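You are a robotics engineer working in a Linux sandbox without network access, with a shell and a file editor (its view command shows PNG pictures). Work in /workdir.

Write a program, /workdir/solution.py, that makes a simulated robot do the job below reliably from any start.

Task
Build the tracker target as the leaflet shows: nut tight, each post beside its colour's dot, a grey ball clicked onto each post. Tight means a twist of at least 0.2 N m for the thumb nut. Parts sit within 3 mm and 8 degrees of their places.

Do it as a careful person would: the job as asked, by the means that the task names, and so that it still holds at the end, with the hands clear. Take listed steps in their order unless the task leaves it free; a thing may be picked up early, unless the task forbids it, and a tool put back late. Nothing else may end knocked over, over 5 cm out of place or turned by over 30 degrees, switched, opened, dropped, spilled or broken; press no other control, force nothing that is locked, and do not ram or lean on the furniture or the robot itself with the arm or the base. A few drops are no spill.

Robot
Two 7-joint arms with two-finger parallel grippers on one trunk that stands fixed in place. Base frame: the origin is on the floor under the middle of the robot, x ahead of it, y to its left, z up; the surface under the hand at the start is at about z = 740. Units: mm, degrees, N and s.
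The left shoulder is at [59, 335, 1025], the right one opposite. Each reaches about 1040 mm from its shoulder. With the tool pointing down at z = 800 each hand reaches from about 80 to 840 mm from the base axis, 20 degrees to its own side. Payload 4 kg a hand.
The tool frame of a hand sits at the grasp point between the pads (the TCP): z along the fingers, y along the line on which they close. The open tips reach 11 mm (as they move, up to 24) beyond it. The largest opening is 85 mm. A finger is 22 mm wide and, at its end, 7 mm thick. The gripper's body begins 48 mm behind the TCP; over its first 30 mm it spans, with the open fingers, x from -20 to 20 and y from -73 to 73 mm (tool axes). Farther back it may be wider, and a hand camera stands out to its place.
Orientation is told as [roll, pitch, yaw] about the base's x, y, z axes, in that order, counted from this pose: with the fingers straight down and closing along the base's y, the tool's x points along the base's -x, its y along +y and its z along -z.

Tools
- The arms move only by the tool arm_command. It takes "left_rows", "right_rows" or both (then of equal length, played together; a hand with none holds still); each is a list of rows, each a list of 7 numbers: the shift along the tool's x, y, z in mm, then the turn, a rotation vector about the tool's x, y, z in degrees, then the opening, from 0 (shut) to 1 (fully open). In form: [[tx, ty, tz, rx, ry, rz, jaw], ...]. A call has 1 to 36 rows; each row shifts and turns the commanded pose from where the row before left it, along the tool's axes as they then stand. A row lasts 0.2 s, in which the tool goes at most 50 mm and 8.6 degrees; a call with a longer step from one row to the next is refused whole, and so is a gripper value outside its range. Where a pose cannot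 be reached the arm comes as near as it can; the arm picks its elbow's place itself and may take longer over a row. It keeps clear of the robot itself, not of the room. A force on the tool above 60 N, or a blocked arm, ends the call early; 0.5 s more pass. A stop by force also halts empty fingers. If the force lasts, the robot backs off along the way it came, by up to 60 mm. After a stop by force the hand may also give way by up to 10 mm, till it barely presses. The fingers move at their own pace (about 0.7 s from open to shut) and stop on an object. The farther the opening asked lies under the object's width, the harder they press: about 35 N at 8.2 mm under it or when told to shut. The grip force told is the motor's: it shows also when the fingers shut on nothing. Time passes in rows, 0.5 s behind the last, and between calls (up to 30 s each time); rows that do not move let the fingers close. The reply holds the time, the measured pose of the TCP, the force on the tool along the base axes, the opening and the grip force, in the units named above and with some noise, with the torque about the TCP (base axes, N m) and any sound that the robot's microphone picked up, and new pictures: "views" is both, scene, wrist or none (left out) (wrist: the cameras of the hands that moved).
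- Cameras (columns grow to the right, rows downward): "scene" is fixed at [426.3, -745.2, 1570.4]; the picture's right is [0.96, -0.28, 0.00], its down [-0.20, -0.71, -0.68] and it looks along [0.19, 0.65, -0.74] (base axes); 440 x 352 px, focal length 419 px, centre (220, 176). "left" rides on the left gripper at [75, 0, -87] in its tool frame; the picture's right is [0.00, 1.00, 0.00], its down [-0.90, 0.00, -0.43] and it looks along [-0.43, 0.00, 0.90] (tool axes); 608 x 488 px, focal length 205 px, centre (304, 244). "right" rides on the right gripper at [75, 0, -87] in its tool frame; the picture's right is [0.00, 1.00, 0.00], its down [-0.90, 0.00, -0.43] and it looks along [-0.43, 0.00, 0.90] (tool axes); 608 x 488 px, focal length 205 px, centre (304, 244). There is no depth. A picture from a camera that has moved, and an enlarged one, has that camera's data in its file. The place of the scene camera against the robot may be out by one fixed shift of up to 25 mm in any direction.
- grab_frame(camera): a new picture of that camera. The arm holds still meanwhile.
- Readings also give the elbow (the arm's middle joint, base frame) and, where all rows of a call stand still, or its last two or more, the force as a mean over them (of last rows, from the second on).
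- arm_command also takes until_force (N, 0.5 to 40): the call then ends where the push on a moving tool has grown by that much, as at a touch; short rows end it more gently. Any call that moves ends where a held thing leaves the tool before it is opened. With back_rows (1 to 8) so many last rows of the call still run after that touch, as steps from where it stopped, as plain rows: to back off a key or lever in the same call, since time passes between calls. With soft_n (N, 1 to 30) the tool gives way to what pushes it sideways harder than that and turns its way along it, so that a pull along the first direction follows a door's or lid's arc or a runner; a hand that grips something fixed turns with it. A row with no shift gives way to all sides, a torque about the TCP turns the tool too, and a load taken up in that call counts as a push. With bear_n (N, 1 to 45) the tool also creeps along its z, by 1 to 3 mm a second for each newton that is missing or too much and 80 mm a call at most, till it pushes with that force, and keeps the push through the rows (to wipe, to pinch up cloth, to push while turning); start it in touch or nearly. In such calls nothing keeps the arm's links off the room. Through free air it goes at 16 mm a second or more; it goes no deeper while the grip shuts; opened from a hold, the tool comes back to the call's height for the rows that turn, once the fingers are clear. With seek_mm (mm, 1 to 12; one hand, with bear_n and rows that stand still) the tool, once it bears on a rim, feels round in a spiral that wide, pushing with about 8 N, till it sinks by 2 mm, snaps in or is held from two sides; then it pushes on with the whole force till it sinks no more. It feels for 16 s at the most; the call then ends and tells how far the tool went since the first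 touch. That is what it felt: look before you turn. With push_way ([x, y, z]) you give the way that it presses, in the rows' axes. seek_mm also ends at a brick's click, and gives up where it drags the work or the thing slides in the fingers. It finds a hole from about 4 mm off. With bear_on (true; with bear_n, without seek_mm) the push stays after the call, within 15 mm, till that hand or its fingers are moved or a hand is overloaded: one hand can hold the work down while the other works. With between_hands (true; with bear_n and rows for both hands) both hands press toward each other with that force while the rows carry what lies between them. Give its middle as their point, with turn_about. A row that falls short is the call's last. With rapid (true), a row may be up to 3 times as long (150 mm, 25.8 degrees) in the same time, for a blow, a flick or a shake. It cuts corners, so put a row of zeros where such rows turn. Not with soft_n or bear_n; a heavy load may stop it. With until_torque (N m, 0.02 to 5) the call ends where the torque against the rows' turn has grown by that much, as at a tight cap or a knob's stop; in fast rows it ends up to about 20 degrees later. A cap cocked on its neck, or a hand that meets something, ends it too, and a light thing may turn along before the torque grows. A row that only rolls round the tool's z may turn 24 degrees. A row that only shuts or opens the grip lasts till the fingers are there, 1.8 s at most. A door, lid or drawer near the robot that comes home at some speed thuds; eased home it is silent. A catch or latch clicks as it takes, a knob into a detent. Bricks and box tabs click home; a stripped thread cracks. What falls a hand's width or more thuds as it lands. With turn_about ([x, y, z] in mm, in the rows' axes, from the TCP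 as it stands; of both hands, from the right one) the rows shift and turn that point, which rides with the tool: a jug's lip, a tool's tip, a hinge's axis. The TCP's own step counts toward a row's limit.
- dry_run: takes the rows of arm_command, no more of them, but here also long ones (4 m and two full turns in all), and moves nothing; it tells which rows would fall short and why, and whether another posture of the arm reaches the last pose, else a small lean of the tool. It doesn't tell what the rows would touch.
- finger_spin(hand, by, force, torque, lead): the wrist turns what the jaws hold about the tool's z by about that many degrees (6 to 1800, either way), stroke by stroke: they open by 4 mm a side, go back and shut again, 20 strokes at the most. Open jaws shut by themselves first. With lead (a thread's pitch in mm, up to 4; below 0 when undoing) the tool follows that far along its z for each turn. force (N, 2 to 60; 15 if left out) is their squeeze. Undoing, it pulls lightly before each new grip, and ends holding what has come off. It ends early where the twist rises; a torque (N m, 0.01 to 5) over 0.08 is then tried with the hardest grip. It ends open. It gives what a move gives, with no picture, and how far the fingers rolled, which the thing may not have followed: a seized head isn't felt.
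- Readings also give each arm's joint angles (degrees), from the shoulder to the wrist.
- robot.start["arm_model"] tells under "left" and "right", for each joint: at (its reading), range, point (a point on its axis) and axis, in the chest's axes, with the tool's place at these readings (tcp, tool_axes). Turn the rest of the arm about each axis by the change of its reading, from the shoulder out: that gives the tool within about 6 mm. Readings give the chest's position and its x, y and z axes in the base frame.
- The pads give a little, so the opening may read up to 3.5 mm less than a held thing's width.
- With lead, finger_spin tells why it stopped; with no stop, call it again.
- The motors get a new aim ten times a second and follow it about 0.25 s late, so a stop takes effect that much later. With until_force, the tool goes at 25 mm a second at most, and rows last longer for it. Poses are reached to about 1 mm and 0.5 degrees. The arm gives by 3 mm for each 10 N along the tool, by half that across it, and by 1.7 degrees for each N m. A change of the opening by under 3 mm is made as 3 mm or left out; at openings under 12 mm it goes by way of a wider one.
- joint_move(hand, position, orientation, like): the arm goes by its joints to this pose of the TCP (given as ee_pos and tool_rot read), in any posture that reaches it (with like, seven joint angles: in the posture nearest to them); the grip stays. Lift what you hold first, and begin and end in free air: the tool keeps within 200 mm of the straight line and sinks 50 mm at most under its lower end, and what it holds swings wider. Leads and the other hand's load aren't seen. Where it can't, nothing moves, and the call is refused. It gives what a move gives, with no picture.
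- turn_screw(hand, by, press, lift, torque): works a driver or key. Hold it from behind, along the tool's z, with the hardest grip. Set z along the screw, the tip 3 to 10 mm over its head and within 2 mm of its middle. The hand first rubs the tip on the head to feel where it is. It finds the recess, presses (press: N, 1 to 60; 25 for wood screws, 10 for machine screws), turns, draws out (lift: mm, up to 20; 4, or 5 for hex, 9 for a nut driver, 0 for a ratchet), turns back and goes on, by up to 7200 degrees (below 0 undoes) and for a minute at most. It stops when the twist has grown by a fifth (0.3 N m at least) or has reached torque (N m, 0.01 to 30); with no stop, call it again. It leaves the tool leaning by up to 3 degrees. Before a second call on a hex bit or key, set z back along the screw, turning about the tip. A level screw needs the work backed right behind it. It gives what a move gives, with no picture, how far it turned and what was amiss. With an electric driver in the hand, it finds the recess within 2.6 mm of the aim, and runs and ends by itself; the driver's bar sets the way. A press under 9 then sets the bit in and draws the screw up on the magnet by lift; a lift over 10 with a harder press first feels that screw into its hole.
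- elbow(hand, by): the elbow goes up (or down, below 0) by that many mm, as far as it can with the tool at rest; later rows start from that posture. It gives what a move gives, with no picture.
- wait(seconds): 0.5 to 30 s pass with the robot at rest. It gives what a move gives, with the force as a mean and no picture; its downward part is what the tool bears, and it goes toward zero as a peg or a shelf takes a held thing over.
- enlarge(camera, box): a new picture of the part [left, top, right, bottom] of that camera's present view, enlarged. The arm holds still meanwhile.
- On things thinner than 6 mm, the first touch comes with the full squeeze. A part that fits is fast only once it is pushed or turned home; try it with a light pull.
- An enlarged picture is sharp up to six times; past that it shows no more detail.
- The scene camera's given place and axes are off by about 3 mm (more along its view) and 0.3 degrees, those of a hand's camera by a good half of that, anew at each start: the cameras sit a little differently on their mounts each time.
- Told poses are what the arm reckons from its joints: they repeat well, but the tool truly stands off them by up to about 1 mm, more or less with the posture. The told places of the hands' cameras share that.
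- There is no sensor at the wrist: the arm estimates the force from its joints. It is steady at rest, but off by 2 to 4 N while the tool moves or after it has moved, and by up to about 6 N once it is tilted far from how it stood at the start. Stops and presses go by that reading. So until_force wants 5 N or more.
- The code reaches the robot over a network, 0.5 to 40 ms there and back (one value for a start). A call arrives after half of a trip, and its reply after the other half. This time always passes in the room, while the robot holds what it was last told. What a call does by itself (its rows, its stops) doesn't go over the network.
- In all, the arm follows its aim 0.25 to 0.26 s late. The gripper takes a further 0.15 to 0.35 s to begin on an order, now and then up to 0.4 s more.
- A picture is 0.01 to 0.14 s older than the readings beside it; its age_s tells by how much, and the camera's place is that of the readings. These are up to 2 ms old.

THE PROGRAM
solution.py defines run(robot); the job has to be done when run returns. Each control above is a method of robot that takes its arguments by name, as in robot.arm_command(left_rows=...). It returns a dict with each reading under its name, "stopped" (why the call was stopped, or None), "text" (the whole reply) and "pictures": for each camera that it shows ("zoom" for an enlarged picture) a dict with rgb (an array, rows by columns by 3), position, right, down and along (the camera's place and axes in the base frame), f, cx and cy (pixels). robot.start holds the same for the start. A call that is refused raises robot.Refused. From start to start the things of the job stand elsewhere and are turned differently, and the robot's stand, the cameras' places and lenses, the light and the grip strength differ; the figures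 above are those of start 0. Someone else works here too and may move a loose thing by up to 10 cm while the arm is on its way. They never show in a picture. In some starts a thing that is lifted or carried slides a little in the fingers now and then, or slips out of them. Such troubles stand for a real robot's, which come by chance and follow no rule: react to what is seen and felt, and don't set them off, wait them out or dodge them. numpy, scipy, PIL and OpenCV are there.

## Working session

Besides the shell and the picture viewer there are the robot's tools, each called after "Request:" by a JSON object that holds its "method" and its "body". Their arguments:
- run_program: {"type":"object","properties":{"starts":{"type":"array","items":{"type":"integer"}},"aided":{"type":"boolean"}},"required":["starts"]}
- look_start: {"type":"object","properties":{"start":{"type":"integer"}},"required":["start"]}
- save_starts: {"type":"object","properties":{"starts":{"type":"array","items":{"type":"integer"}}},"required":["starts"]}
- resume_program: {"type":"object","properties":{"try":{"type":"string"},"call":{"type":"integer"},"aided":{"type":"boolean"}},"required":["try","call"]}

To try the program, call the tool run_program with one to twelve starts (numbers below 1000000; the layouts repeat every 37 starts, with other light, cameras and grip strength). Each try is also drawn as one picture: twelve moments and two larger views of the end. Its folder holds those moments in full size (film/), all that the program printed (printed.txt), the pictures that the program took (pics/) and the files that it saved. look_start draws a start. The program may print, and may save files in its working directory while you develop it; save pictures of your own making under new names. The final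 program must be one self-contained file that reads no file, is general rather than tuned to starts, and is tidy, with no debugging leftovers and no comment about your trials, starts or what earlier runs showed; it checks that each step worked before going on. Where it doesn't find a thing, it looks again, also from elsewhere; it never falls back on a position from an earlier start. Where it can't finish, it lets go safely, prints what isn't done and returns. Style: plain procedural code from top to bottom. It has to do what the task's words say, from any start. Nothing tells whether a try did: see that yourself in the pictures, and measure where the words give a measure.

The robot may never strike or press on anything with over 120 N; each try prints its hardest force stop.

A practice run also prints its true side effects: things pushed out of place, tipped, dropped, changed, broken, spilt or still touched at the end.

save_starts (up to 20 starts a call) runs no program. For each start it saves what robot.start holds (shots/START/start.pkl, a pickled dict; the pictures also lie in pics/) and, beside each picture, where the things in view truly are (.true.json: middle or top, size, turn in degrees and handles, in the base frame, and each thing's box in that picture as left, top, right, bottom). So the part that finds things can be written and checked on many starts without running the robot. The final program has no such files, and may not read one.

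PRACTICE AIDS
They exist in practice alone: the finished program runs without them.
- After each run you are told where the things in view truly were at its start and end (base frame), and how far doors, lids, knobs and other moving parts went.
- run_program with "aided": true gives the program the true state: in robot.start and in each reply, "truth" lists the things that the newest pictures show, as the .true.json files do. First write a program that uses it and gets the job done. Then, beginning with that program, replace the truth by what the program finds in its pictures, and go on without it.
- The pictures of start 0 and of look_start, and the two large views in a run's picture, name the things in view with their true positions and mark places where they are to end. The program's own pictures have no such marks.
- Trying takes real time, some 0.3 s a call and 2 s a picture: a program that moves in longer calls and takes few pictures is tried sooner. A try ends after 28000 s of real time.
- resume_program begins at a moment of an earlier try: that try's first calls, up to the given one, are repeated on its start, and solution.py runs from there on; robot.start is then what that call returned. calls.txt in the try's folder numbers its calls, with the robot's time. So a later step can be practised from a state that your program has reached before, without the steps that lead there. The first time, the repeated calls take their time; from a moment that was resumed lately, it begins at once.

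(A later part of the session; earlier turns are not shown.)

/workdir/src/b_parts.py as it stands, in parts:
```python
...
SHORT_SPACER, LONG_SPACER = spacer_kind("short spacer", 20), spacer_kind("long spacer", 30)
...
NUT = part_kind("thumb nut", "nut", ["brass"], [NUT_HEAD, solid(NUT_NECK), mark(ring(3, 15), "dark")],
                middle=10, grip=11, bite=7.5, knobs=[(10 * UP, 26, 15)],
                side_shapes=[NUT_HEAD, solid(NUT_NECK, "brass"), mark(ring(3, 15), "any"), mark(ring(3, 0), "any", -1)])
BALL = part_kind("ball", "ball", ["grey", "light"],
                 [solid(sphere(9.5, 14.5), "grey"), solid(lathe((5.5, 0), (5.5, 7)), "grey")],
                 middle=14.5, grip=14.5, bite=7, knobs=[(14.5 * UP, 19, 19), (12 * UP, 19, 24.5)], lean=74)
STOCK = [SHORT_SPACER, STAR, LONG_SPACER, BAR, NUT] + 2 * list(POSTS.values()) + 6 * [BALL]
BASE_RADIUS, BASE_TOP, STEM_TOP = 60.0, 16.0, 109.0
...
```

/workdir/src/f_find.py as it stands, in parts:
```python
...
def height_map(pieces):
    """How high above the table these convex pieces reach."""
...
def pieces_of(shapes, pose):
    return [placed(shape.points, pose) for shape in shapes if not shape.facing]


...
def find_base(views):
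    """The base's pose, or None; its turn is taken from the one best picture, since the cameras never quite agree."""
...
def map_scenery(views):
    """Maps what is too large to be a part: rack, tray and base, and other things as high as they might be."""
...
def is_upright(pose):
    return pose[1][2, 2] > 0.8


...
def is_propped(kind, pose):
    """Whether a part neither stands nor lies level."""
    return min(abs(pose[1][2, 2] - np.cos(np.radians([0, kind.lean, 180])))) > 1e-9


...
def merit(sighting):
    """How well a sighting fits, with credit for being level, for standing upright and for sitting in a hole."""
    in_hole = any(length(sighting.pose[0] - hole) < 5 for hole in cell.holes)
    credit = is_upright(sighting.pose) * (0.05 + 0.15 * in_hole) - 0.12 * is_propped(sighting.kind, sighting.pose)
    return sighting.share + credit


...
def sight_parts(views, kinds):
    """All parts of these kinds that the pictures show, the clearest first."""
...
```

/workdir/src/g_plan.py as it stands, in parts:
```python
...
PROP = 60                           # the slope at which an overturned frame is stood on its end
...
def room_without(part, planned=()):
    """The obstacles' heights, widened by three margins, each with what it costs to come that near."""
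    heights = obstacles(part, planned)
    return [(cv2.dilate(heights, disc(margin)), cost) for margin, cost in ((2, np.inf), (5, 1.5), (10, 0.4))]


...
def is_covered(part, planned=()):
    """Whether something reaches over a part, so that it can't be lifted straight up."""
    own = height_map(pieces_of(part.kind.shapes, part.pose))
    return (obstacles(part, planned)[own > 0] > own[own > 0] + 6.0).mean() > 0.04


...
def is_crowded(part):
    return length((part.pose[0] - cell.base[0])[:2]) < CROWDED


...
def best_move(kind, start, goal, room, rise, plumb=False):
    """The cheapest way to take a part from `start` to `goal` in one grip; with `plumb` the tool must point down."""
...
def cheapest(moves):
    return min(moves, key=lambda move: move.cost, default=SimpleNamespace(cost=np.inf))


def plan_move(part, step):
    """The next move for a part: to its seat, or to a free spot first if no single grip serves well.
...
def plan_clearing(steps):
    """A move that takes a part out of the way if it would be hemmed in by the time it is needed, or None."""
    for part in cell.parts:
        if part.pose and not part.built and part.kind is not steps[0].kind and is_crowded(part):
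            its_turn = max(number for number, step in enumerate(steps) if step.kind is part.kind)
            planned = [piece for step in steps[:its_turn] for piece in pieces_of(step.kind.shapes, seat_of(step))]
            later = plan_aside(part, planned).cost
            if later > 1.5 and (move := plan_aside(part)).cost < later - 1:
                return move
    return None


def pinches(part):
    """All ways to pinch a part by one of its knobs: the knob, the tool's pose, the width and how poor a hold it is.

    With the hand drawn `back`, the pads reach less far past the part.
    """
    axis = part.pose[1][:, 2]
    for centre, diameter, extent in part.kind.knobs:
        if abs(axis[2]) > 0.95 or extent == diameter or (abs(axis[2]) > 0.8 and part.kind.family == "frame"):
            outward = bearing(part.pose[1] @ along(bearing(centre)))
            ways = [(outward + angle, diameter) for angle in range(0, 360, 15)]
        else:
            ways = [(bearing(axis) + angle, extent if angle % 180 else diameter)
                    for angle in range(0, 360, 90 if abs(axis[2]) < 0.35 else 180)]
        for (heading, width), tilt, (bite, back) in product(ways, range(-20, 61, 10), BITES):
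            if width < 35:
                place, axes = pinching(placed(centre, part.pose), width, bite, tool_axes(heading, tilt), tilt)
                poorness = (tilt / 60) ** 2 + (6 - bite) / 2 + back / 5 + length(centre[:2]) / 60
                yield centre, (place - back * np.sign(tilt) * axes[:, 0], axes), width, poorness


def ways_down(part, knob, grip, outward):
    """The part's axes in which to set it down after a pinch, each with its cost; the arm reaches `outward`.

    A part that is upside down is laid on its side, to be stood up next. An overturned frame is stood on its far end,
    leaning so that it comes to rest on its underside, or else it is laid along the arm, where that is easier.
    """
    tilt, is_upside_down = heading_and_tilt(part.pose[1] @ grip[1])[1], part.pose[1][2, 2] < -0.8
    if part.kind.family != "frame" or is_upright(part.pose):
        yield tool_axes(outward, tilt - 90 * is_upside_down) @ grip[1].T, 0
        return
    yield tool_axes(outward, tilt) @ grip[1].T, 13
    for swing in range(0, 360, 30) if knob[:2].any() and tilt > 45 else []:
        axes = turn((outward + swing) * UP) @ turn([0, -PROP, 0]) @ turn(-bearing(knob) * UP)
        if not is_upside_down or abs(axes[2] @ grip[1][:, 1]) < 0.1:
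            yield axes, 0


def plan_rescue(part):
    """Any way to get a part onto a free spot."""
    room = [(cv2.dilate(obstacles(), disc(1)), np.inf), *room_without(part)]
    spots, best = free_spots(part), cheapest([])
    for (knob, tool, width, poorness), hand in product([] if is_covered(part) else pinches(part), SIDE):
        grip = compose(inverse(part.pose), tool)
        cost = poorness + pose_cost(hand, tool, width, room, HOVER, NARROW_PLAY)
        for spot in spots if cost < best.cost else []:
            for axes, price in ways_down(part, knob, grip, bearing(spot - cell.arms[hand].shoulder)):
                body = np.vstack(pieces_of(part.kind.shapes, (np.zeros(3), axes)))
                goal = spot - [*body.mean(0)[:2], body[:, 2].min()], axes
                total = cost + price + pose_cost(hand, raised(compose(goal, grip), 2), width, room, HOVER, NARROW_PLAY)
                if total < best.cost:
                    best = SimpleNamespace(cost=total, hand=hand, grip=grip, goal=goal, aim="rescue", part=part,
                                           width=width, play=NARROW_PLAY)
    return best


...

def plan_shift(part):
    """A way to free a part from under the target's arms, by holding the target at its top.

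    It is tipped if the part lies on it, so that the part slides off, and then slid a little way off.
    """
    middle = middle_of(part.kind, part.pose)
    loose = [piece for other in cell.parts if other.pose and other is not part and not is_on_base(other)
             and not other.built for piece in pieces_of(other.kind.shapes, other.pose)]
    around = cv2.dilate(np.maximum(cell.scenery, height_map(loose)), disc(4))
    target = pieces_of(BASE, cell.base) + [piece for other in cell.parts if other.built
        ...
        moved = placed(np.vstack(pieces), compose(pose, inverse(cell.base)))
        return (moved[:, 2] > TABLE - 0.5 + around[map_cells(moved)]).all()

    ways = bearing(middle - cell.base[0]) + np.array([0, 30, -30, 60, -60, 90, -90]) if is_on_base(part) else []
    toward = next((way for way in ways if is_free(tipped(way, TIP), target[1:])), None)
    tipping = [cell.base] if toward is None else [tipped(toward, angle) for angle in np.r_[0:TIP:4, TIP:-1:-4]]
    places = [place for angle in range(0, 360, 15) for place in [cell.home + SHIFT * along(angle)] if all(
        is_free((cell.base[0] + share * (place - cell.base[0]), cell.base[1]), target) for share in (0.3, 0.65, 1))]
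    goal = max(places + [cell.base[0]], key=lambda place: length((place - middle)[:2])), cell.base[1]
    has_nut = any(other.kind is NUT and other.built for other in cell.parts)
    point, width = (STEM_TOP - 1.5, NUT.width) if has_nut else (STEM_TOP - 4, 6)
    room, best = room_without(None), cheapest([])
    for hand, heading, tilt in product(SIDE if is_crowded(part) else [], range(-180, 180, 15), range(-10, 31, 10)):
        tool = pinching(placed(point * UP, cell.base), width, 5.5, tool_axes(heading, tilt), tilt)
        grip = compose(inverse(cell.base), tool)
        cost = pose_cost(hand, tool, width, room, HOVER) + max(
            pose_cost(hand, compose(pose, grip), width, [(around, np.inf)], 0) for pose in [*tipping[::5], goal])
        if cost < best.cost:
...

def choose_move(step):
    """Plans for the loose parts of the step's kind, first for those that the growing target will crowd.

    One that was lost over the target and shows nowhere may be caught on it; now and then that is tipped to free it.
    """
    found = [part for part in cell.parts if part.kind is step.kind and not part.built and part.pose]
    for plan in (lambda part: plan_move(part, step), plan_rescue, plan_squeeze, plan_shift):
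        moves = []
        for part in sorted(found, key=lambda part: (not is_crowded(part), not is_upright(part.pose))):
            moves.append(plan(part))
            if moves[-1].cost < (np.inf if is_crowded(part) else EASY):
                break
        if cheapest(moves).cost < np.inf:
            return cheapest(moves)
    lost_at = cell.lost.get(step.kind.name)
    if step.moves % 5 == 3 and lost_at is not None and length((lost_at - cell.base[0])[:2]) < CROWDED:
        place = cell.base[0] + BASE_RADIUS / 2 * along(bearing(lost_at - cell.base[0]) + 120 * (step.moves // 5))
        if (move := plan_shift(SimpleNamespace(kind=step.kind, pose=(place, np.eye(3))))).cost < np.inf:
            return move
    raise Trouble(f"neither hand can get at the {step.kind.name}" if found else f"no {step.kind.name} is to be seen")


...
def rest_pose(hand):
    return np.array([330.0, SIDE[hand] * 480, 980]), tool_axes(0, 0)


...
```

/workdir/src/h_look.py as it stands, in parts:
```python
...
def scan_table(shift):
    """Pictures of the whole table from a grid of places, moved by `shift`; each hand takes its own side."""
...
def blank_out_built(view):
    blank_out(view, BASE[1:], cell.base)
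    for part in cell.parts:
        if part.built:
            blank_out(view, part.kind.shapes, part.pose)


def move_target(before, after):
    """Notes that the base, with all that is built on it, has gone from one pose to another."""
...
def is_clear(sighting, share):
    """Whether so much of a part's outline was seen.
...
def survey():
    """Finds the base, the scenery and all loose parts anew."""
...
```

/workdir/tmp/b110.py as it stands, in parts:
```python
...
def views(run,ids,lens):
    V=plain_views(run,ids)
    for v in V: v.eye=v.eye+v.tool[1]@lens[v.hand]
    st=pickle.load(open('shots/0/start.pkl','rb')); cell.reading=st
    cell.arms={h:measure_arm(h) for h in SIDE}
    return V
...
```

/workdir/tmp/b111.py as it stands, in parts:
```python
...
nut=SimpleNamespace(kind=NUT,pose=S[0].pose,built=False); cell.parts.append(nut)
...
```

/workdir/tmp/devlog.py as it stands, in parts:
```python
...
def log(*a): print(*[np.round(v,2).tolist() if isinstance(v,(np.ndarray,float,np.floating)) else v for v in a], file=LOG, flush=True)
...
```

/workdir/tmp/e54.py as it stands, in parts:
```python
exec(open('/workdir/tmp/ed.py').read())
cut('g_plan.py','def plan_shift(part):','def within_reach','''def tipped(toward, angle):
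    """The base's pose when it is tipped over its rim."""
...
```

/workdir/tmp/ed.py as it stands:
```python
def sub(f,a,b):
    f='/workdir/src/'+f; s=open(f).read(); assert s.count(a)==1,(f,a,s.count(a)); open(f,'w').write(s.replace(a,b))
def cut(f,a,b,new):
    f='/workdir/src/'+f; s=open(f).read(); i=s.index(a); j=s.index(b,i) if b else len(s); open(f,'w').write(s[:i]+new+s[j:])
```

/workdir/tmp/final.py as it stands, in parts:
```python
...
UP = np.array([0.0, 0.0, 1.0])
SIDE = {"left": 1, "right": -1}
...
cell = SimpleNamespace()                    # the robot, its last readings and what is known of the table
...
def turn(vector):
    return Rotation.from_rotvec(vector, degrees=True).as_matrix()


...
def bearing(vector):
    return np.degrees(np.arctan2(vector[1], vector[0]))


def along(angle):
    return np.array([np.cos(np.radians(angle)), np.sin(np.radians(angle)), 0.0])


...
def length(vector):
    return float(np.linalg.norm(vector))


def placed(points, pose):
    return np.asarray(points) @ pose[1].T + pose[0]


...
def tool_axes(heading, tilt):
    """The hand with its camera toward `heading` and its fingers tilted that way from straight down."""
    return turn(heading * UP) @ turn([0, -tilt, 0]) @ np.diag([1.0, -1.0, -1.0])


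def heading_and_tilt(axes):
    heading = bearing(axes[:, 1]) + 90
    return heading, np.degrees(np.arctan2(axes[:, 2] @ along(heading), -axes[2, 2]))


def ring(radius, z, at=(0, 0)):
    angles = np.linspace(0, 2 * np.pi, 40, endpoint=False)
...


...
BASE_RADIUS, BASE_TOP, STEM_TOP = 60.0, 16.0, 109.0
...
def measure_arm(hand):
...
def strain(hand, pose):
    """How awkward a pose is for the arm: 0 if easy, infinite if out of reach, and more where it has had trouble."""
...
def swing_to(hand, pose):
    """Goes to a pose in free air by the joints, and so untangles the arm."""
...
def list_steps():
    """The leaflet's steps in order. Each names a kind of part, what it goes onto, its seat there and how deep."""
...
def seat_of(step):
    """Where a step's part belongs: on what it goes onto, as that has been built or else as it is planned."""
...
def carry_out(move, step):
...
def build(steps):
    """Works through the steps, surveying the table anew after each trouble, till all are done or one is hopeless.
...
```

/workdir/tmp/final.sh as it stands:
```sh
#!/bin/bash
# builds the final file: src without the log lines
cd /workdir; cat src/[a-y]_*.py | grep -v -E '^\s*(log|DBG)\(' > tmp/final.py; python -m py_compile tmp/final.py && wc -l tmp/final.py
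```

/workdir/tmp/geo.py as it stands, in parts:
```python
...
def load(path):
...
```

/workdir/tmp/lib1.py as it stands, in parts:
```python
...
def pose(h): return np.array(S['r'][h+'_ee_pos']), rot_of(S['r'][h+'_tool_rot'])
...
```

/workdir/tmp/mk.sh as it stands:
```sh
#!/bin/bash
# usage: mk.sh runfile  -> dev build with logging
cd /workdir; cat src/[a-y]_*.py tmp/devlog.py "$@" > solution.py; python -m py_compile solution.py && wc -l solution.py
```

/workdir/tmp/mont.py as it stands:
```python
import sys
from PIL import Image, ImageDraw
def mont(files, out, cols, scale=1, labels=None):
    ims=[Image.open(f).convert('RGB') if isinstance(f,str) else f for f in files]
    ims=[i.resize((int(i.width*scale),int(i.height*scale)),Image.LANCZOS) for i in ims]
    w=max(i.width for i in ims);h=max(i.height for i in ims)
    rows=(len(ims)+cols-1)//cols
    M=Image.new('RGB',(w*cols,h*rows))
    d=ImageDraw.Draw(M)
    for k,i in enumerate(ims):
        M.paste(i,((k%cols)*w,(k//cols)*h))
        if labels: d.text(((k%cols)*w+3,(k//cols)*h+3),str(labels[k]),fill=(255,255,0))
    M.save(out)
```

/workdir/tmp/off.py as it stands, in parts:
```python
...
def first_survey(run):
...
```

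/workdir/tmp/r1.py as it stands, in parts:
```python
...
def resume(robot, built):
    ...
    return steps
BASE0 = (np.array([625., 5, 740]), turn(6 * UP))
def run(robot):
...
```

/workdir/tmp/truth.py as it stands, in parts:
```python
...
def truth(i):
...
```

View /workdir/tmp/a.png

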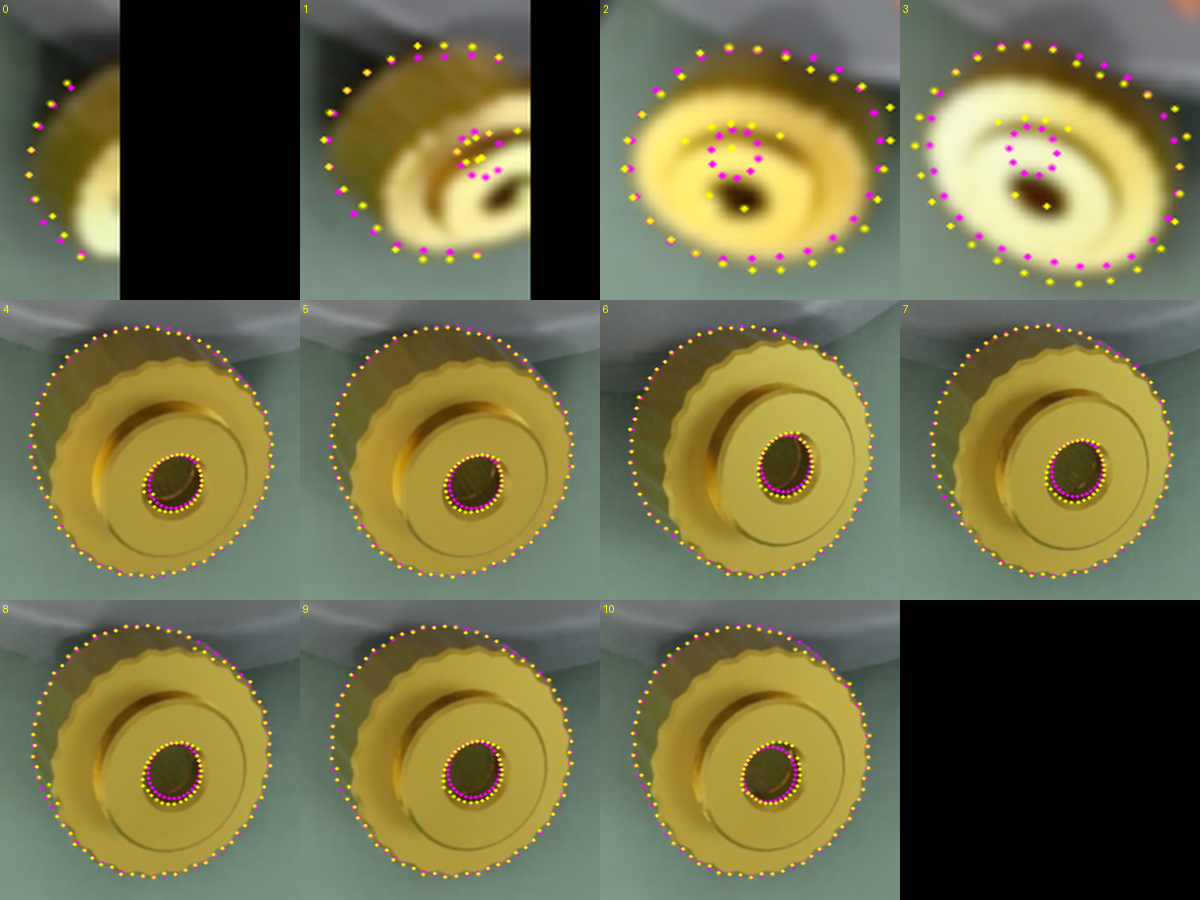

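```bash
cd /workdir; python - <<'E'
exec(open('tmp/ed.py').read())
cut('g_plan.py','        if abs(axis[2]) > 0.95 or extent','        for (heading, width), tilt, (bite, back)','''        if extent == diameter or abs(axis[2]) > 0.8 and part.kind.family == "frame":
            outward = bearing(part.pose[1] @ along(bearing(centre)))
            ways = [(outward + angle, diameter) for angle in range(0, 360, 15)]
        else:
            headings = bearing(axis) + np.arange(0, 360, 15)
            ways = [(heading, diameter) for heading in headings if abs(along(heading + 90) @ axis) < 0.25]
            ways += [(bearing(axis) + angle, extent) for angle in (90, 270) if abs(axis[2]) < 0.35]
''')
cut('g_plan.py','def ways_down(','def plan_rescue','''def ways_down(part, knob, grip, outward):
    """The part's axes in which to set it down after a pinch, each with its cost; the arm reaches `outward`.

    A round part that is overturned is laid on its side, to be stood up next. An overturned frame is stood on its far
    end, leaning so that it comes to rest on its underside. At worst, either is only taken to where that is easier.
    """
    (heading, tilt), axis = heading_and_tilt(part.pose[1] @ grip[1]), part.pose[1][:, 2]
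    is_overturned = not is_upright(part.pose) if part.kind.family == "frame" else axis[2] < -0.35
    yield tool_axes(outward, tilt) @ grip[1].T, 13 * is_overturned
    if is_overturned and part.kind.family != "frame":
        slope = np.degrees(np.arctan2(axis[2], axis @ along(heading)))
        for level in (0, -180):
            yield tool_axes(outward, tilt + level - slope) @ grip[1].T, 0
    elif is_overturned and knob[:2].any() and tilt > 45:
        for swing in range(0, 360, 30):
            axes = turn((outward + swing) * UP) @ turn([0, -PROP, 0]) @ turn(-bearing(knob) * UP)
            if axis[2] > -0.8 or abs(axes[2] @ grip[1][:, 1]) < 0.1:
                yield axes, 0


''')
E
cat >> tmp/b111.py <<'E'
nut.pose=p.pose
for plan in (lambda p:plan_move(p,step),plan_rescue,plan_squeeze,plan_shift):
    t=time.time(); m=plan(nut); log('plan',m.cost,time.time()-t,is_covered(nut))
    if m.cost<np.inf and m.aim!='shift': log(m.aim,m.hand,m.width,np.array(heading_and_tilt(nut.pose[1]@m.grip[1])),m.goal[1][:,2],np.array(heading_and_tilt(m.goal[1]@m.grip[1])))
nut.pose=(np.array([520.,0,755]),turn([0,180,0])); m=plan_rescue(nut); log(m.cost,m.aim,m.hand,m.width,np.array(heading_and_tilt(nut.pose[1]@m.grip[1])),m.goal[1][:,2],np.array(heading_and_tilt(m.goal[1]@m.grip[1])))
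E
python tmp/b111.py 2>&1 | cut -c1-200 | tail -9
python - <<'E'
s=open('/workdir/tmp/r1.py').read()
s=s[:s.index("BASE0 = (np")]
s+='''
BASE0 = (np.array([725., -95, 740]), turn(5 * UP))
_run = run
_list_steps = list_steps
def run(robot):
    global list_steps
    cell.doubted, cell.lost = [], {}
    if robot.start['time'] > 10:
        steps = resume(robot, range(4))
        cell.base = None
        built = [p for p in cell.parts if p.built]
        V = scan_table(np.zeros(3)); cell.base = find_base(V); cell.home = cell.base[0]
        for s in steps[:4]: s.part.pose = seat_of(s)
        build(steps[:5])
        print([s.part is not None for s in steps[:5]])
        return
    cell.robot, cell.reading = robot, robot.start
    cell.arms = {hand: measure_arm(hand) for hand in SIDE}
    cell.parts = [SimpleNamespace(kind=kind, pose=None, built=False) for kind in STOCK]
    cell.base, cell.floor, cell.surveys, cell.stale = None, None, 0, True
    for hand in SIDE: swing_to(hand, rest_pose(hand))
    step = list_steps()[-1]; step.moves = 1
    survey()
    for k in range(5):
        ball = min([p for p in cell.parts if p.kind is BALL and p.pose], key=lambda p: length(p.pose[0] - [732, -310, 750]))
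        if length(ball.pose[0] - [732, -310, 750]) > 40: break
        for plan in (lambda part: plan_move(part, step), plan_rescue, plan_squeeze):
            m = plan(ball)
            log('PLAN', m.cost)
            if m.cost < np.inf: break
        try: carry_out(m, step)
        except Trouble as t: print(t); cell.stale = True; cell.arms[m.hand].mishaps.append(cell.arms[m.hand].goal)
        if cell.stale: survey()
'''
open('/workdir/tmp/r6.py','w').write(s)
E
tmp/mk.sh tmp/r6.py; sed -n '408,418p' runs/056_start111/calls.txt | tr '\n' ';'
```

```text
close 922 thumb nut [650.95, -76.85, 761.25] [-4.36, -0.1, 21.25] False [0.36, 0.83]
   -> [656.63, -76.09, 753.1] [0.57, 0.08, -0.82]
plan inf 0.02 False
plan 18.05 0.15 False
rescue left 26 [-7.41, 20.0] [0.5, -0.29, -0.82] [-45.23, 20.0]
plan 18.05 0.14 False
rescue left 26 [-7.41, 20.0] [0.5, -0.29, -0.82] [-45.23, 20.0]
plan 0.6 0.13 False
2.45 rescue right 26 [30.0, 50.0] [-1.0, -0.08, -0.0] [4.61, -40.0]
1886 solution.py
408 931.1 s arm_command;409 935.8 s arm_command;410 943.0 s arm_command;411 949.1 s arm_command;412 949.1 s enlarge;413 949.1 s enlarge;414 955.0 s arm_command;415 960.7 s arm_command;416 960.7 s enlarge;417 964.3 s arm_command;418 964.3 s enlarge;
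```

Request:
{"method": "run_program", "body": {"starts": [110]}}

```text
start 110: the program ran to its end; ended at 195 s after 101 calls; force stops 0; side effects: none; picture: runs/057_start110/film.png
truly, at the start (base frame, mm): short spacer middle [532.0, 90.0, 750.0], turned -111.0 degrees; four-armed star middle [755.0, 375.0, 748.0], turned 60.0 degrees; long spacer middle [693.0, -112.0, 755.0], turned 70.0 degrees; two-armed bar middle [771.0, 75.0, 748.0], turned -102.0 degrees; long post middle [637.0, 355.0, 784.0], turned -90.0 degrees; medium post middle [583.0, 305.0, 774.0], turned -90.0 degrees; short post middle [598.0, 212.0, 760.0], turned -135.0 degrees; medium post middle [637.0, 305.0, 774.0], turned -90.0 degrees; long post middle [637.0, 255.0, 784.0], turned -90.0 degrees; short post middle [515.0, 238.0, 760.0], turned -20.0 degrees; thumb nut middle [713.0, -186.0, 747.0], turned -127.0 degrees; marker ball middle [442.0, -221.0, 752.0], turned 94.0 degrees; marker ball middle [527.0, -302.0, 752.0], turned -85.0 degrees; marker ball middle [373.0, -331.0, 752.0], turned -32.0 degrees; marker ball middle [637.0, -245.0, 760.0], turned -90.0 degrees; marker ball middle [732.0, -310.0, 748.0], turned 25.0 degrees
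truly, at the end (base frame, mm): short spacer middle [532.0, 90.0, 750.0], turned -111.0 degrees; four-armed star middle [755.0, 375.0, 748.0], turned 60.0 degrees; long spacer middle [693.0, -112.0, 755.0], turned 70.0 degrees; two-armed bar middle [771.0, 75.0, 748.0], turned -102.0 degrees; long post middle [637.0, 355.0, 784.0], turned -90.0 degrees; medium post middle [583.0, 305.0, 774.0], turned -90.0 degrees; short post middle [598.0, 212.0, 760.0], turned -135.0 degrees; medium post middle [637.0, 305.0, 774.0], turned -90.0 degrees; long post middle [637.0, 255.0, 784.0], turned -90.0 degrees; short post middle [515.0, 238.0, 760.0], turned -20.0 degrees; thumb nut middle [713.0, -186.0, 747.0], turned -127.0 degrees; marker ball middle [373.0, -331.0, 752.0], turned -32.0 degrees; marker ball middle [637.0, -245.0, 760.0], turned -90.0 degrees; marker ball middle [553.0, 159.0, 748.0], turned 60.0 degrees; marker ball middle [637.0, -345.0, 760.0], turned -90.0 degrees; target foot middle [625.0, 5.0, 794.0], turned -90.0 degrees
```

Request:
{"method": "resume_program", "body": {"try": "056_start111", "call": 414}}

```text
start 111: the program crashed; ended at 1058 s after 92 calls; force stops 0; side effects: none; picture: runs/058_start111/film.png
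truly, at the start (base frame, mm): short spacer middle [600.0, 195.0, 750.0], turned -64.0 degrees; four-armed star middle [869.0, 206.0, 748.0], turned 10.0 degrees; long spacer middle [599.0, -123.0, 755.0], turned 125.0 degrees; two-armed bar middle [824.0, -42.0, 748.0], turned 178.0 degrees; long post middle [737.0, 255.0, 784.0], turned -90.0 degrees; medium post middle [683.0, 205.0, 774.0], turned -90.0 degrees; short post middle [585.0, 86.0, 760.0], turned -7.0 degrees; medium post middle [737.0, 205.0, 774.0], turned -90.0 degrees; long post middle [737.0, 155.0, 784.0], turned -90.0 degrees; short post middle [520.0, 332.0, 760.0], turned 151.0 degrees; thumb nut middle [799.0, -197.0, 747.0], turned 132.0 degrees; marker ball middle [637.0, -203.0, 752.0], turned 83.0 degrees; marker ball middle [537.0, -338.0, 752.0], turned -130.0 degrees; marker ball middle [715.0, -412.0, 760.0], turned -172.0 degrees; marker ball middle [693.0, -199.0, 752.0], turned -55.0 degrees; marker ball middle [659.0, -268.0, 752.0], turned -74.0 degrees
truly, at the end (base frame, mm): short spacer middle [725.0, -95.0, 766.0], turned -79.0 degrees; four-armed star middle [727.0, -93.0, 784.0], turned -90.0 degrees; long spacer middle [725.0, -94.0, 807.0], turned 68.0 degrees; two-armed bar middle [728.0, -95.0, 830.0], turned -90.0 degrees; long post middle [737.0, 255.0, 784.0], turned -90.0 degrees; medium post middle [683.0, 205.0, 774.0], turned -90.0 degrees; short post middle [585.0, 86.0, 760.0], turned -7.0 degrees; medium post middle [737.0, 205.0, 774.0], turned -90.0 degrees; long post middle [737.0, 155.0, 784.0], turned -90.0 degrees; short post middle [520.0, 332.0, 760.0], turned 151.0 degrees; thumb nut middle [655.0, -75.0, 754.0], turned -88.0 degrees;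 marker ball middle [637.0, -203.0, 752.0], turned 83.0 degrees; marker ball middle [537.0, -338.0, 752.0], turned -130.0 degrees; marker ball middle [715.0, -412.0, 760.0], turned -172.0 degrees; marker ball middle [693.0, -199.0, 752.0], turned -55.0 degrees; marker ball middle [659.0, -268.0, 752.0], turned -74.0 degrees
Traceback (most recent call last):
  File "solution.py", line 1867, in run
    build(steps[:5])
    ~~~~~^^^^^^^^^^^
  File "solution.py", line 1761, in build
    work_at(to_do)
    ~~~~~~~^^^^^^^
  File "solution.py", line 1724, in work_at
    move = plan_clearing(steps) or choose_move(steps[0])
           ~~~~~~~~~~~~~^^^^^^^
  File "solution.py", line 1047, in plan_clearing
    its_turn = max(number for number, step in enumerate(steps) if step.kind is part.kind)
ValueError: max() iterable argument is empty
```

```bash
cd /workdir; grep -E "^(PLAN|close|load)" runs/057_start110/log.txt | cut -c1-140; d=$(ls -d runs/* | tail -1); echo $d; grep -E "^(PLAN|close|TROUBLE|load)" $d/log.txt | cut -c1-150
```

```text
PLAN inf
PLAN inf
PLAN 4.6
close 48 ball [734.49, -320.75, 745.5] [0.9, -0.73, 0.0] False [0.7, 0.69]
load 56 ball 0.93 [-1.46, 1.27, 0.94] [-0.53, 0.02, 0.52]
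runs/058_start111
```

```bash
cd /workdir; python - <<'E'
p='/workdir/tmp/r6.py'; s=open(p).read()
s=s.replace("        build(steps[:5])\n","        for s in steps[5:]: s.moves = 99\n        build(steps)\n")
open(p,'w').write(s)
E
tmp/mk.sh tmp/r6.py
```

```text
1887 solution.py
```

Request:
{"method": "resume_program", "body": {"try": "056_start111", "call": 414}}

```text
start 111: the program ran to its end; ended at 2884 s after 882 calls; force stops 0; side effects: none; picture: runs/059_start111/film.png
truly, at the start (base frame, mm): short spacer middle [600.0, 195.0, 750.0], turned -64.0 degrees; four-armed star middle [869.0, 206.0, 748.0], turned 10.0 degrees; long spacer middle [599.0, -123.0, 755.0], turned 125.0 degrees; two-armed bar middle [824.0, -42.0, 748.0], turned 178.0 degrees; long post middle [737.0, 255.0, 784.0], turned -90.0 degrees; medium post middle [683.0, 205.0, 774.0], turned -90.0 degrees; short post middle [585.0, 86.0, 760.0], turned -7.0 degrees; medium post middle [737.0, 205.0, 774.0], turned -90.0 degrees; long post middle [737.0, 155.0, 784.0], turned -90.0 degrees; short post middle [520.0, 332.0, 760.0], turned 151.0 degrees; thumb nut middle [799.0, -197.0, 747.0], turned 132.0 degrees; marker ball middle [637.0, -203.0, 752.0], turned 83.0 degrees; marker ball middle [537.0, -338.0, 752.0], turned -130.0 degrees; marker ball middle [715.0, -412.0, 760.0], turned -172.0 degrees; marker ball middle [693.0, -199.0, 752.0], turned -55.0 degrees; marker ball middle [659.0, -268.0, 752.0], turned -74.0 degrees
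truly, at the end (base frame, mm): short spacer middle [761.0, -105.0, 766.0], turned -80.0 degrees; four-armed star middle [763.0, -104.0, 784.0], turned -90.0 degrees; long spacer middle [761.0, -105.0, 807.0], turned 69.0 degrees; two-armed bar middle [764.0, -105.0, 830.0], turned -89.0 degrees; long post middle [737.0, 255.0, 784.0], turned -90.0 degrees; medium post middle [683.0, 205.0, 774.0], turned -90.0 degrees; short post middle [585.0, 86.0, 760.0], turned -7.0 degrees; medium post middle [737.0, 205.0, 774.0], turned -90.0 degrees; long post middle [737.0, 155.0, 784.0], turned -90.0 degrees; short post middle [520.0, 332.0, 760.0], turned 151.0 degrees; thumb nut middle [481.0, 1.0, 747.0], turned -28.0 degrees; marker ball middle [637.0, -203.0, 752.0], turned 83.0 degrees; marker ball middle [537.0, -338.0, 752.0], turned -130.0 degrees; marker ball middle [715.0, -412.0, 760.0], turned -172.0 degrees; marker ball middle [693.0, -199.0, 752.0], turned -55.0 degrees; marker ball middle [659.0, -268.0, 752.0], turned -74.0 degrees
thumb nut tight: the thumb nut seems to have left its place
thumb nut tight: the thumb nut is no longer between the fingers
[True, True, True, True, False]
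```

```bash
cd /workdir; d=$(ls -d runs/* | tail -1); echo $d; grep -E "^(PLAN|close|TROUBLE|load)" $d/log.txt | cut -c1-150
```

```text
runs/059_start111
PLAN thumb nut tight stopover left 7.6 -15.0 50.0 thumb nut [655.12, -75.89, 740.0] [560.0, -170.0, 740.0] -45.0 50.0
close 95 thumb nut [651.61, -75.62, 760.35] [-3.51, 0.28, 20.35] False [0.37, 0.91]
PLAN thumb nut tight shift left 0.56 -45.0 30.0 [764.81, -106.79, 740.0] 1
PLAN thumb nut tight rescue right 1.95 24.82 50.0 thumb nut [653.05, -74.45, 755.0] [476.23, -299.47, 752.98] 4.83 -40.0
close 154 thumb nut [652.75, -74.16, 755.0] [-0.31, 0.28, 0.0] False [0.92, 0.91]
load 162 thumb nut 0.9 [-0.25, 0.2, -1.19] [-0.0, 0.36, -0.0]
PLAN thumb nut tight stopover right 5.01 5.44 5.0 thumb nut [475.91, -300.8, 753.0] [568.66, 175.0, 753.0] 30.0 5.0
close 214 thumb nut [476.84, -300.23, 753.0] [0.93, 0.57, 0.0] False [0.73, 0.74]
load 224 thumb nut 0.88 [-0.77, -0.57, -1.84] [-0.0, -1.72, 0.0]
PLAN thumb nut tight stopover right 2.99 30.0 60.0 thumb nut [568.66, 175.0, 753.0] [470.0, -300.0, 740.0] -0.0 -30.0
close 232 thumb nut [568.41, 175.33, 753.0] [-0.25, 0.33, 0.0] False [0.9, 0.91]
load 241 thumb nut 0.93 [-1.99, -0.08, -1.34] [-0.0, 0.3, -0.0]
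PLAN thumb nut tight rescue right 0.0 0.0 0.0 thumb nut [470.0, -300.0, 740.0] [480.0, -0.0, 740.0] 38.42 0.0
close 254 thumb nut [471.71, -300.29, 740.0] [1.71, -0.29, 0.0] True [0.92, 0.92]
load 261 thumb nut 0.74 [-1.51, -0.57, -1.03] [0.0, -0.82, 0.0]
PLAN thumb nut tight rescue left 0.0 -45.0 0.0 thumb nut [480.3, 0.55, 740.0] [480.0, 0.0, 740.0] -38.59 0.0
close 320 thumb nut [481.43, 1.45, 740.0] [1.12, 0.9, 0.0] True [0.91, 0.91]
load 330 thumb nut 0.72 [0.32, -0.3, -0.56] [-0.0, -1.49, 0.0]
PLAN thumb nut tight rescue left 0.0 -45.0 0.0 thumb nut [479.99, -2.17, 740.0] [560.0, 170.0, 740.0] -18.3 0.0
TROUBLE the thumb nut seems to have left its place
PLAN thumb nut tight rescue left 0.0 -30.0 0.0 thumb nut [529.04, 8.36, 740.0] [480.0, -0.0, 740.0] -38.59 0.0
close 435 thumb nut [530.31, 9.88, 740.0] [1.27, 1.52, 0.0] True [0.9, 0.91]
TROUBLE the thumb nut is no longer between the fingers
PLAN thumb nut tight rescue right 0.0 30.0 0.0 thumb nut [502.36, 2.69, 740.0] [560.0, -170.0, 740.0] 18.17 0.0
close 488 thumb nut [502.71, 3.08, 740.0] [0.35, 0.39, 0.0] True [0.92, 0.92]
load 496 thumb nut 0.78 [-0.39, 0.17, -1.34] [-0.0, -0.88, -0.0]
PLAN thumb nut tight rescue right 0.0 15.0 0.0 thumb nut [559.51, -170.69, 740.0] [480.0, 0.0, 740.0] 38.42 0.0
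close 548 thumb nut [560.18, -170.37, 740.0] [0.67, 0.32, 0.0] True [0.92, 0.92]
load 555 thumb nut 0.76 [-0.91, -0.06, -1.45] [0.0, -0.81, 0.0]
PLAN thumb nut tight rescue right 0.0 45.0 0.0 thumb nut [480.08, -0.07, 740.0] [480.0, -0.0, 740.0] 38.42 0.0
close 613 thumb nut [480.18, 0.44, 740.0] [0.1, 0.51, 0.0] True [0.91, 0.91]
load 620 thumb nut 0.77 [-0.17, -0.23, -1.61] [-0.0, -0.89, 0.0]
PLAN thumb nut tight rescue right 0.0 45.0 0.0 thumb nut [479.85, 0.03, 740.0] [480.0, -0.0, 740.0] 38.42 0.0
close 680 thumb nut [480.0, -0.11, 740.0] [0.15, -0.14, 0.0] True [0.92, 0.92]
load 688 thumb nut 0.75 [-0.47, 0.13, -1.41] [0.0, -0.82, 0.0]
PLAN thumb nut tight rescue right 0.0 45.0 0.0 thumb nut [480.47, 0.51, 740.0] [480.0, -0.0, 740.0] 38.42 0.0
close 741 thumb nut [480.81, 0.71, 740.0] [0.34, 0.2, 0.0] True [0.91, 0.91]
load 749 thumb nut 0.75 [-0.01, 0.07, -1.74] [-0.0, -1.11, 0.0]
PLAN thumb nut tight rescue right 0.0 45.0 0.0 thumb nut [480.79, 0.1, 740.0] [480.0, -0.0, 740.0] 38.42 0.0
close 805 thumb nut [480.73, 0.69, 740.0] [-0.06, 0.59, 0.0] True [0.91, 0.91]
load 813 thumb nut 0.75 [-0.48, -0.16, -1.58] [-0.0, -1.02, -0.0]
PLAN thumb nut tight rescue right 0.0 45.0 0.0 thumb nut [480.57, -0.54, 740.0] [480.0, -0.0, 740.0] 38.42 0.0
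close 865 thumb nut [480.48, -0.35, 740.0] [-0.09, 0.19, 0.0] True [0.91, 0.91]
load 874 thumb nut 0.74 [-0.44, 0.14, -1.74] [0.0, -0.94, 0.0]
```

```bash
cd /workdir; python - <<'E'
exec(open('tmp/ed.py').read())
sub('g_plan.py','''def plan_shift(part):
''','''def is_workable(place):
    """Whether a hand could reach to turn the nut if the base stood there."""
    return any(strain(hand, (place + (STEM_TOP + 45) * UP, tool_axes(bearing(place - arm.shoulder), 2))) < np.inf
               for hand, arm in cell.arms.items())


def plan_shift(part):
''')
sub('g_plan.py','''    goal = max(places + [cell.base[0]], key=lambda place: length((place - middle)[:2])), cell.base[1]
''','''    goal = max([*filter(is_workable, places), cell.base[0]], key=lambda place: length(place - middle)), cell.base[1]
''')
E
cat >> tmp/b111.py <<'E'
print('----')
nut.pose=p.pose; m=plan_shift(nut); log(m.cost,m.goal[0]-cell.home)
import json
bases=sorted({tuple(np.round(t['centre'][:2])) for f in glob.glob('shots/*/pics/*.true.json') for t in (lambda d: d if isinstance(d,list) else d.get('things',[]))(json.load(open(f))) if 'foot' in t['name']})
print(bases)
steps=list_steps()
for s,q in zip(steps,cell.parts[:4]): s.part=q
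nut.pose=(np.array([520.,0,740]),np.eye(3))
for xy in [(725,-95),(735,-95),(745,-95),(765,-107),(750,-130),(725,-45),(725,5),(715,5),(705,5),(740,120)]:
    move_target(cell.base,(np.array([*xy,740.]),cell.base[1])); cell.floor=np.maximum(cell.scenery,height_map([placed(ring(60,16),cell.base)]))
    room=room_without(nut); out=[]
    for s in steps[4:]:
        planned=[pc for o in steps[4:steps.index(s)] for pc in pieces_of(o.kind.shapes,seat_of(o))]
        if s.kind is NUT or steps.index(s) in (8,10,12,14,16):
            out.append(round(float(best_move(s.kind,nut.pose,seat_of(s),room_without(nut,planned),s.depth+15,s.kind is NUT).cost),1))
    print(xy,is_workable(cell.base[0]),out)
E
python tmp/b111.py 2>&1 | cut -c1-600 | sed -n '/----/,$p'
```

```text
----
0.43 [21.0, -36.37, 0.0]
[]
target [0.8, 2.21, 0.0] [0.0, 0.0, 0.0]
Traceback (most recent call last):
  File "/workdir/tmp/b111.py", line 47, in <module>
    planned=[pc for o in steps[4:steps.index(s)] for pc in pieces_of(o.kind.shapes,seat_of(o))]
                                 ~~~~~~~~~~~^^^
ValueError: The truth value of an array with more than one element is ambiguous. Use a.any() or a.all()
```

```bash
cd /workdir; sed -i 's/    for s in steps\[4:\]:/    for n,s in list(enumerate(steps))[4:]:/; s/steps.index(s)/n/g' tmp/b111.py; python tmp/b111.py 2>&1 | cut -c1-600 | sed -n '/----/,$p' | grep -v ^target; python - <<'E'
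import json,glob
B=set()
for f in glob.glob('/workdir/shots/*/**/*.true.json',recursive=True):
    d=json.load(open(f))
    for t in (d if isinstance(d,list) else next((v for v in d.values() if isinstance(v,list)),[])):
        if isinstance(t,dict) and 'foot' in t.get('name',''): B.add(tuple(round(x) for x in (t.get('centre') or t.get('middle'))[:2]))
print(sorted(B))
E
```

```text
----
0.43 [21.0, -36.37, 0.0]
[]
(725, -95) True [1.1, 0.0, 0.2, 0.0, 0.0, 0.3]
(735, -95) False [1.3, 0.1, 0.2, 0.0, 0.1, 0.4]
(745, -95) False [2.6, 0.1, 0.4, 0.0, 0.1, 0.6]
(765, -107) False [inf, 0.1, 0.6, 0.0, 0.3, 0.7]
(750, -130) False [2.4, 0.1, 0.2, 0.0, 0.1, 0.5]
(725, -45) False [2.6, 0.1, 0.3, 0.0, 0.1, 0.6]
(725, 5) False [inf, 0.1, 0.6, 0.0, 0.1, 0.7]
(715, 5) False [inf, 0.1, 0.5, 0.0, 0.1, 0.7]
(705, 5) False [2.5, 0.1, 0.3, 0.0, 0.1, 0.6]
(740, 120) True [1.2, 0.3, 0.2, 0.0, 0.3, 0.4]
[]
```

```bash
cd /workdir; cat tmp/truth.py | head -20; python - <<'E'
import sys; sys.path.insert(0,'/workdir/tmp')
import json,glob,collections
from truth import truth
C=collections.Counter()
for s in range(37):
    try:
        T=truth(s)
    except Exception as e:
        print(s,e); continue
    T=T.values() if isinstance(T,dict) else T
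    L=[t for t in T if 'foot' in t['name']]
    if L: C[tuple(round(x) for x in L[0]['centre'][:2])]+=1
    else:
        P=[t['centre'] for t in T if t['name']=='long post' and t['centre'][2]>780]
        C[('post',)+tuple(sorted((round(p[0]),round(p[1])) for p in P))]+=1
for k,v in sorted(C.items(),key=str): print(k,v)
E
```

```text
import json,pickle,collections
def truth(i):
    T={}
    for c in ('scene','left','right'):
        for t in json.load(open(f'shots/{i}/pics/000_{c}.true.json'))['things']:
            T[(t['name'],tuple(t['centre']) if 'centre' in t else str(t))]=t
    return list(T.values())
('post', (587, 105), (587, 205)) 5
('post', (587, 155), (587, 255)) 3
('post', (587, 205), (587, 305)) 1
('post', (587, 255), (587, 355)) 4
('post', (587, 305), (587, 405)) 1
('post', (637, 105), (637, 205)) 2
('post', (637, 155), (637, 255)) 2
('post', (637, 205), (637, 305)) 3
('post', (637, 255), (637, 355)) 6
('post', (637, 305), (637, 405)) 1
('post', (687, 105), (687, 205)) 1
('post', (687, 155), (687, 255)) 1
('post', (687, 205), (687, 305)) 5
('post', (687, 305), (687, 405)) 1
('post', (737, 155), (737, 255)) 1
```

```bash
cd /workdir; python - <<'E'
exec(open('tmp/ed.py').read())
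sub('g_plan.py','''def choose_move(step):
''','''def supposed(kind, direction, distance):
    """A part as if it stood so far from the stem."""
    return SimpleNamespace(kind=kind, pose=(cell.base[0] + distance * along(direction), np.eye(3)))


def plan_nearer(part):
    """A way to draw the target nearer, if the nut stands ready but can't be turned so far out."""
    is_wanted = part.kind is NUT and is_upright(part.pose) and not is_crowded(part) and not is_workable(cell.base[0])
    return plan_shift(supposed(NUT, 0, 2 * BASE_RADIUS)) if is_wanted else cheapest([])


def choose_move(step):
''')
sub('g_plan.py','plan_move(part, step), plan_rescue,','plan_move(part, step), plan_nearer, plan_rescue,')
cut('g_plan.py','        place = cell.base[0] + BASE_RADIUS / 2','            return move\n    raise','''        direction = bearing(lost_at - cell.base[0]) + 120 * (step.moves // 5)
        if (move := plan_shift(supposed(step.kind, direction, BASE_RADIUS / 2))).cost < np.inf:
''')
E
cat >> tmp/b111.py <<'E'
print('====')
for xy,home in [((765,-107),(725,-95)),((725,5),(725,5)),((725,-95),(725,-95))]:
    cell.home=np.array([*home,740.]); move_target(cell.base,(np.array([*xy,740.]),cell.base[1])); cell.floor=np.maximum(cell.scenery,height_map([placed(ring(60,16),cell.base)]))
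    steps[4].moves=1; m=choose_move(steps[4]); log(xy,m.aim,m.cost,m.goal[0])
nut.pose=None; steps[4].moves=3; cell.lost={NUT.name:cell.base[0]+[-50,0,100]}; m=choose_move(steps[4]); log(m.aim,m.cost,m.goal[0],len(m.tipping))
E
python tmp/b111.py 2>&1 | cut -c1-300 | sed -n '/====/,$p' | grep -v ^target; tmp/final.sh; awk 'length>120' tmp/final.py; grep -n -A26 "^def choose_move" tmp/final.py; grep -n -A10 "^PLAY, NARROW" tmp/final.py
```

```text
====
(765, -107) shift 0.41 [683.0, -95.0, 740.0]
(725, 5) shift 0.41 [683.0, 5.0, 740.0]
(725, -95) seat 1.07 [725.0, -95.0, 838.0]
shift 0.45 [746.0, -131.37, 740.0] 21
1797 tmp/final.py
1175:def choose_move(step):
1176-    """Plans for the loose parts of the step's kind, first for those that the growing target will crowd.
1177-
1178-    One that was lost over the target and shows nowhere may be caught on it; now and then that is tipped to free it.
1179-    """
1180-    found = [part for part in cell.parts if part.kind is step.kind and not part.built and part.pose]
1181-    for plan in (lambda part: plan_move(part, step), plan_nearer, plan_rescue, plan_squeeze, plan_shift):
1182-        moves = []
1183-        for part in sorted(found, key=lambda part: (not is_crowded(part), not is_upright(part.pose))):
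1184-            moves.append(plan(part))
1185-            if moves[-1].cost < (np.inf if is_crowded(part) else EASY):
1186-                break
1187-        if cheapest(moves).cost < np.inf:
1188-            return cheapest(moves)
1189-    lost_at = cell.lost.get(step.kind.name)
1190-    if step.moves % 5 == 3 and lost_at is not None and length((lost_at - cell.base[0])[:2]) < CROWDED:
1191-        direction = bearing(lost_at - cell.base[0]) + 120 * (step.moves // 5)
1192-        if (move := plan_shift(supposed(step.kind, direction, BASE_RADIUS / 2))).cost < np.inf:
1193-            return move
1194-    raise Trouble(f"neither hand can get at the {step.kind.name}" if found else f"no {step.kind.name} is to be seen")
1195-
1196-
1197-def within_reach(hand, pose):
1198-    """The pose, drawn in level toward the shoulder if the arm would be stretched out."""
1199-    arm = cell.arms[hand]
1200-    wrist = pose[0] - arm.hand * pose[1][:, 2] - arm.shoulder
1201-    most = np.sqrt(max((arm.upper + arm.fore - 8) ** 2 - wrist[2] ** 2, 0))
856:PLAY, NARROW_PLAY = 6.0, 3.0        # the gap between each open pad and the part, as a rule and in a tight place
857-HOVER = 55.0                        # how far above a grip the hand stops to look
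858-EASY = 4.0                          # the cost up to which a move is taken without looking for a better one
859-CROWDED = 140.0                     # the distance from the stem within which the target may hinder the hand
860-TIP, SHIFT = 40, 42.0               # how far the target may be tipped, and moved from its place, to free a part
861-PROP = 60                           # the slope at which an overturned frame is stood on its end
862-BITES = ((6, 0), (3.5, 0), (3.5, 5), (3.5, 10))     # a pinch's depth, and how far the hand is drawn back
863-UNLOAD = 14.0                       # how far the hand is raised to take the target's weight off the table
864-
865-
866-def obstacles(without=None, planned=()):
```

```bash
cd /workdir; cat > tmp/reg.py <<'E'
exec(open('/workdir/tmp/off.py').read())
def DBG(*a): pass
_log=log
def log(*a): pass
runs={}
for f in sorted(glob.glob('runs/0[2-5]*/views.pkl')):
    r=f.split('/')[1]
    if r[:3] not in ('058','059'): runs[int(r.split('start')[1])%37]=r
runs=sorted(runs.items())[int(sys.argv[1])::2]
_fp=find_propped
def find_propped(views,seen):
    out=_fp(views,seen)
    if out: _log('   tried',seen.kind.name,seen.share,merit(seen),'propped',out[0].share,merit(out[0]))
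    return out
import time; t0=time.time()
for k,r in runs:
    if time.time()-t0>150: break
    try: V,lens=first_survey(r)
    except Exception as e: print(r,'skip'); continue
    cell.base=find_base(V)
    if cell.base is None: print(r,'nobase'); continue
    map_scenery(V); cell.parts=[]
    for v in V: blank_out_built(v)
    S=[s for s in sight_parts(V,[SHORT_SPACER,LONG_SPACER,NUT,BALL]) if is_clear(s,.52)]
    print(r,''.join(s.kind.name[0]+('' if is_upright(s.pose) and not is_propped(s.kind,s.pose) else '*' if is_propped(s.kind,s.pose) else '_') for s in sorted(S,key=lambda s:s.kind.name)),flush=True)
E
(OMP_NUM_THREADS=1 python tmp/reg.py 0 > tmp/reg0.txt 2>&1 &  OMP_NUM_THREADS=1 python tmp/reg.py 1 > tmp/reg1.txt 2>&1; wait); cat tmp/reg0.txt tmp/reg1.txt
```

```text
043_start74 bbbbbblst
044_start2 bbbbb_blst
028_start4 bbbbbblst
028_start6 bbbbbblst
044_start8 bbbbbblst
028_start10 bbbbbblst
030_start12 nobase
029_start15 bbbbbblst
043_start91 bbbbbblst
039_start56 bbbbbblst
043_start95 bbbbbblst
031_start23 bbbbbblst
044_start1 bbbbbblst
044_start3 bbbbbblst
044_start5 bbbbbblst
043_start44 bbbbbblst
043_start46 bbbbb_blst
044_start11 bbbbbblst
029_start14 bbbbbblst
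025_start53 bbbbbblst
039_start55 bbbbbblst
039_start57 bbbbbblst
039_start59 bbbbbbll_st
```

```bash
cd /workdir; tmp/final.sh; cp tmp/final.py solution.py; cp tmp/final.py tmp/sol_final3.py; rm -rf tmp/src_final3; cp -r src tmp/src_final3; md5sum solution.py; grep -n -E "log\(|DBG|truth|open\(" solution.py
```

```text
1797 tmp/final.py
05a5bed653699f0d4d94b9b436d7fca6  solution.py
370:                         * np.maximum(np.log(total / 1.15) / 0.65, 0)),
372:        "dark": lambda: -np.log(g),
373:        "black": lambda: -np.log(g) / 1.4 - 4 * np.maximum(greenness, 0),
375:        "any": lambda: np.stack([np.log(total), 10 * greenness, 3 * warmth], -1),
```

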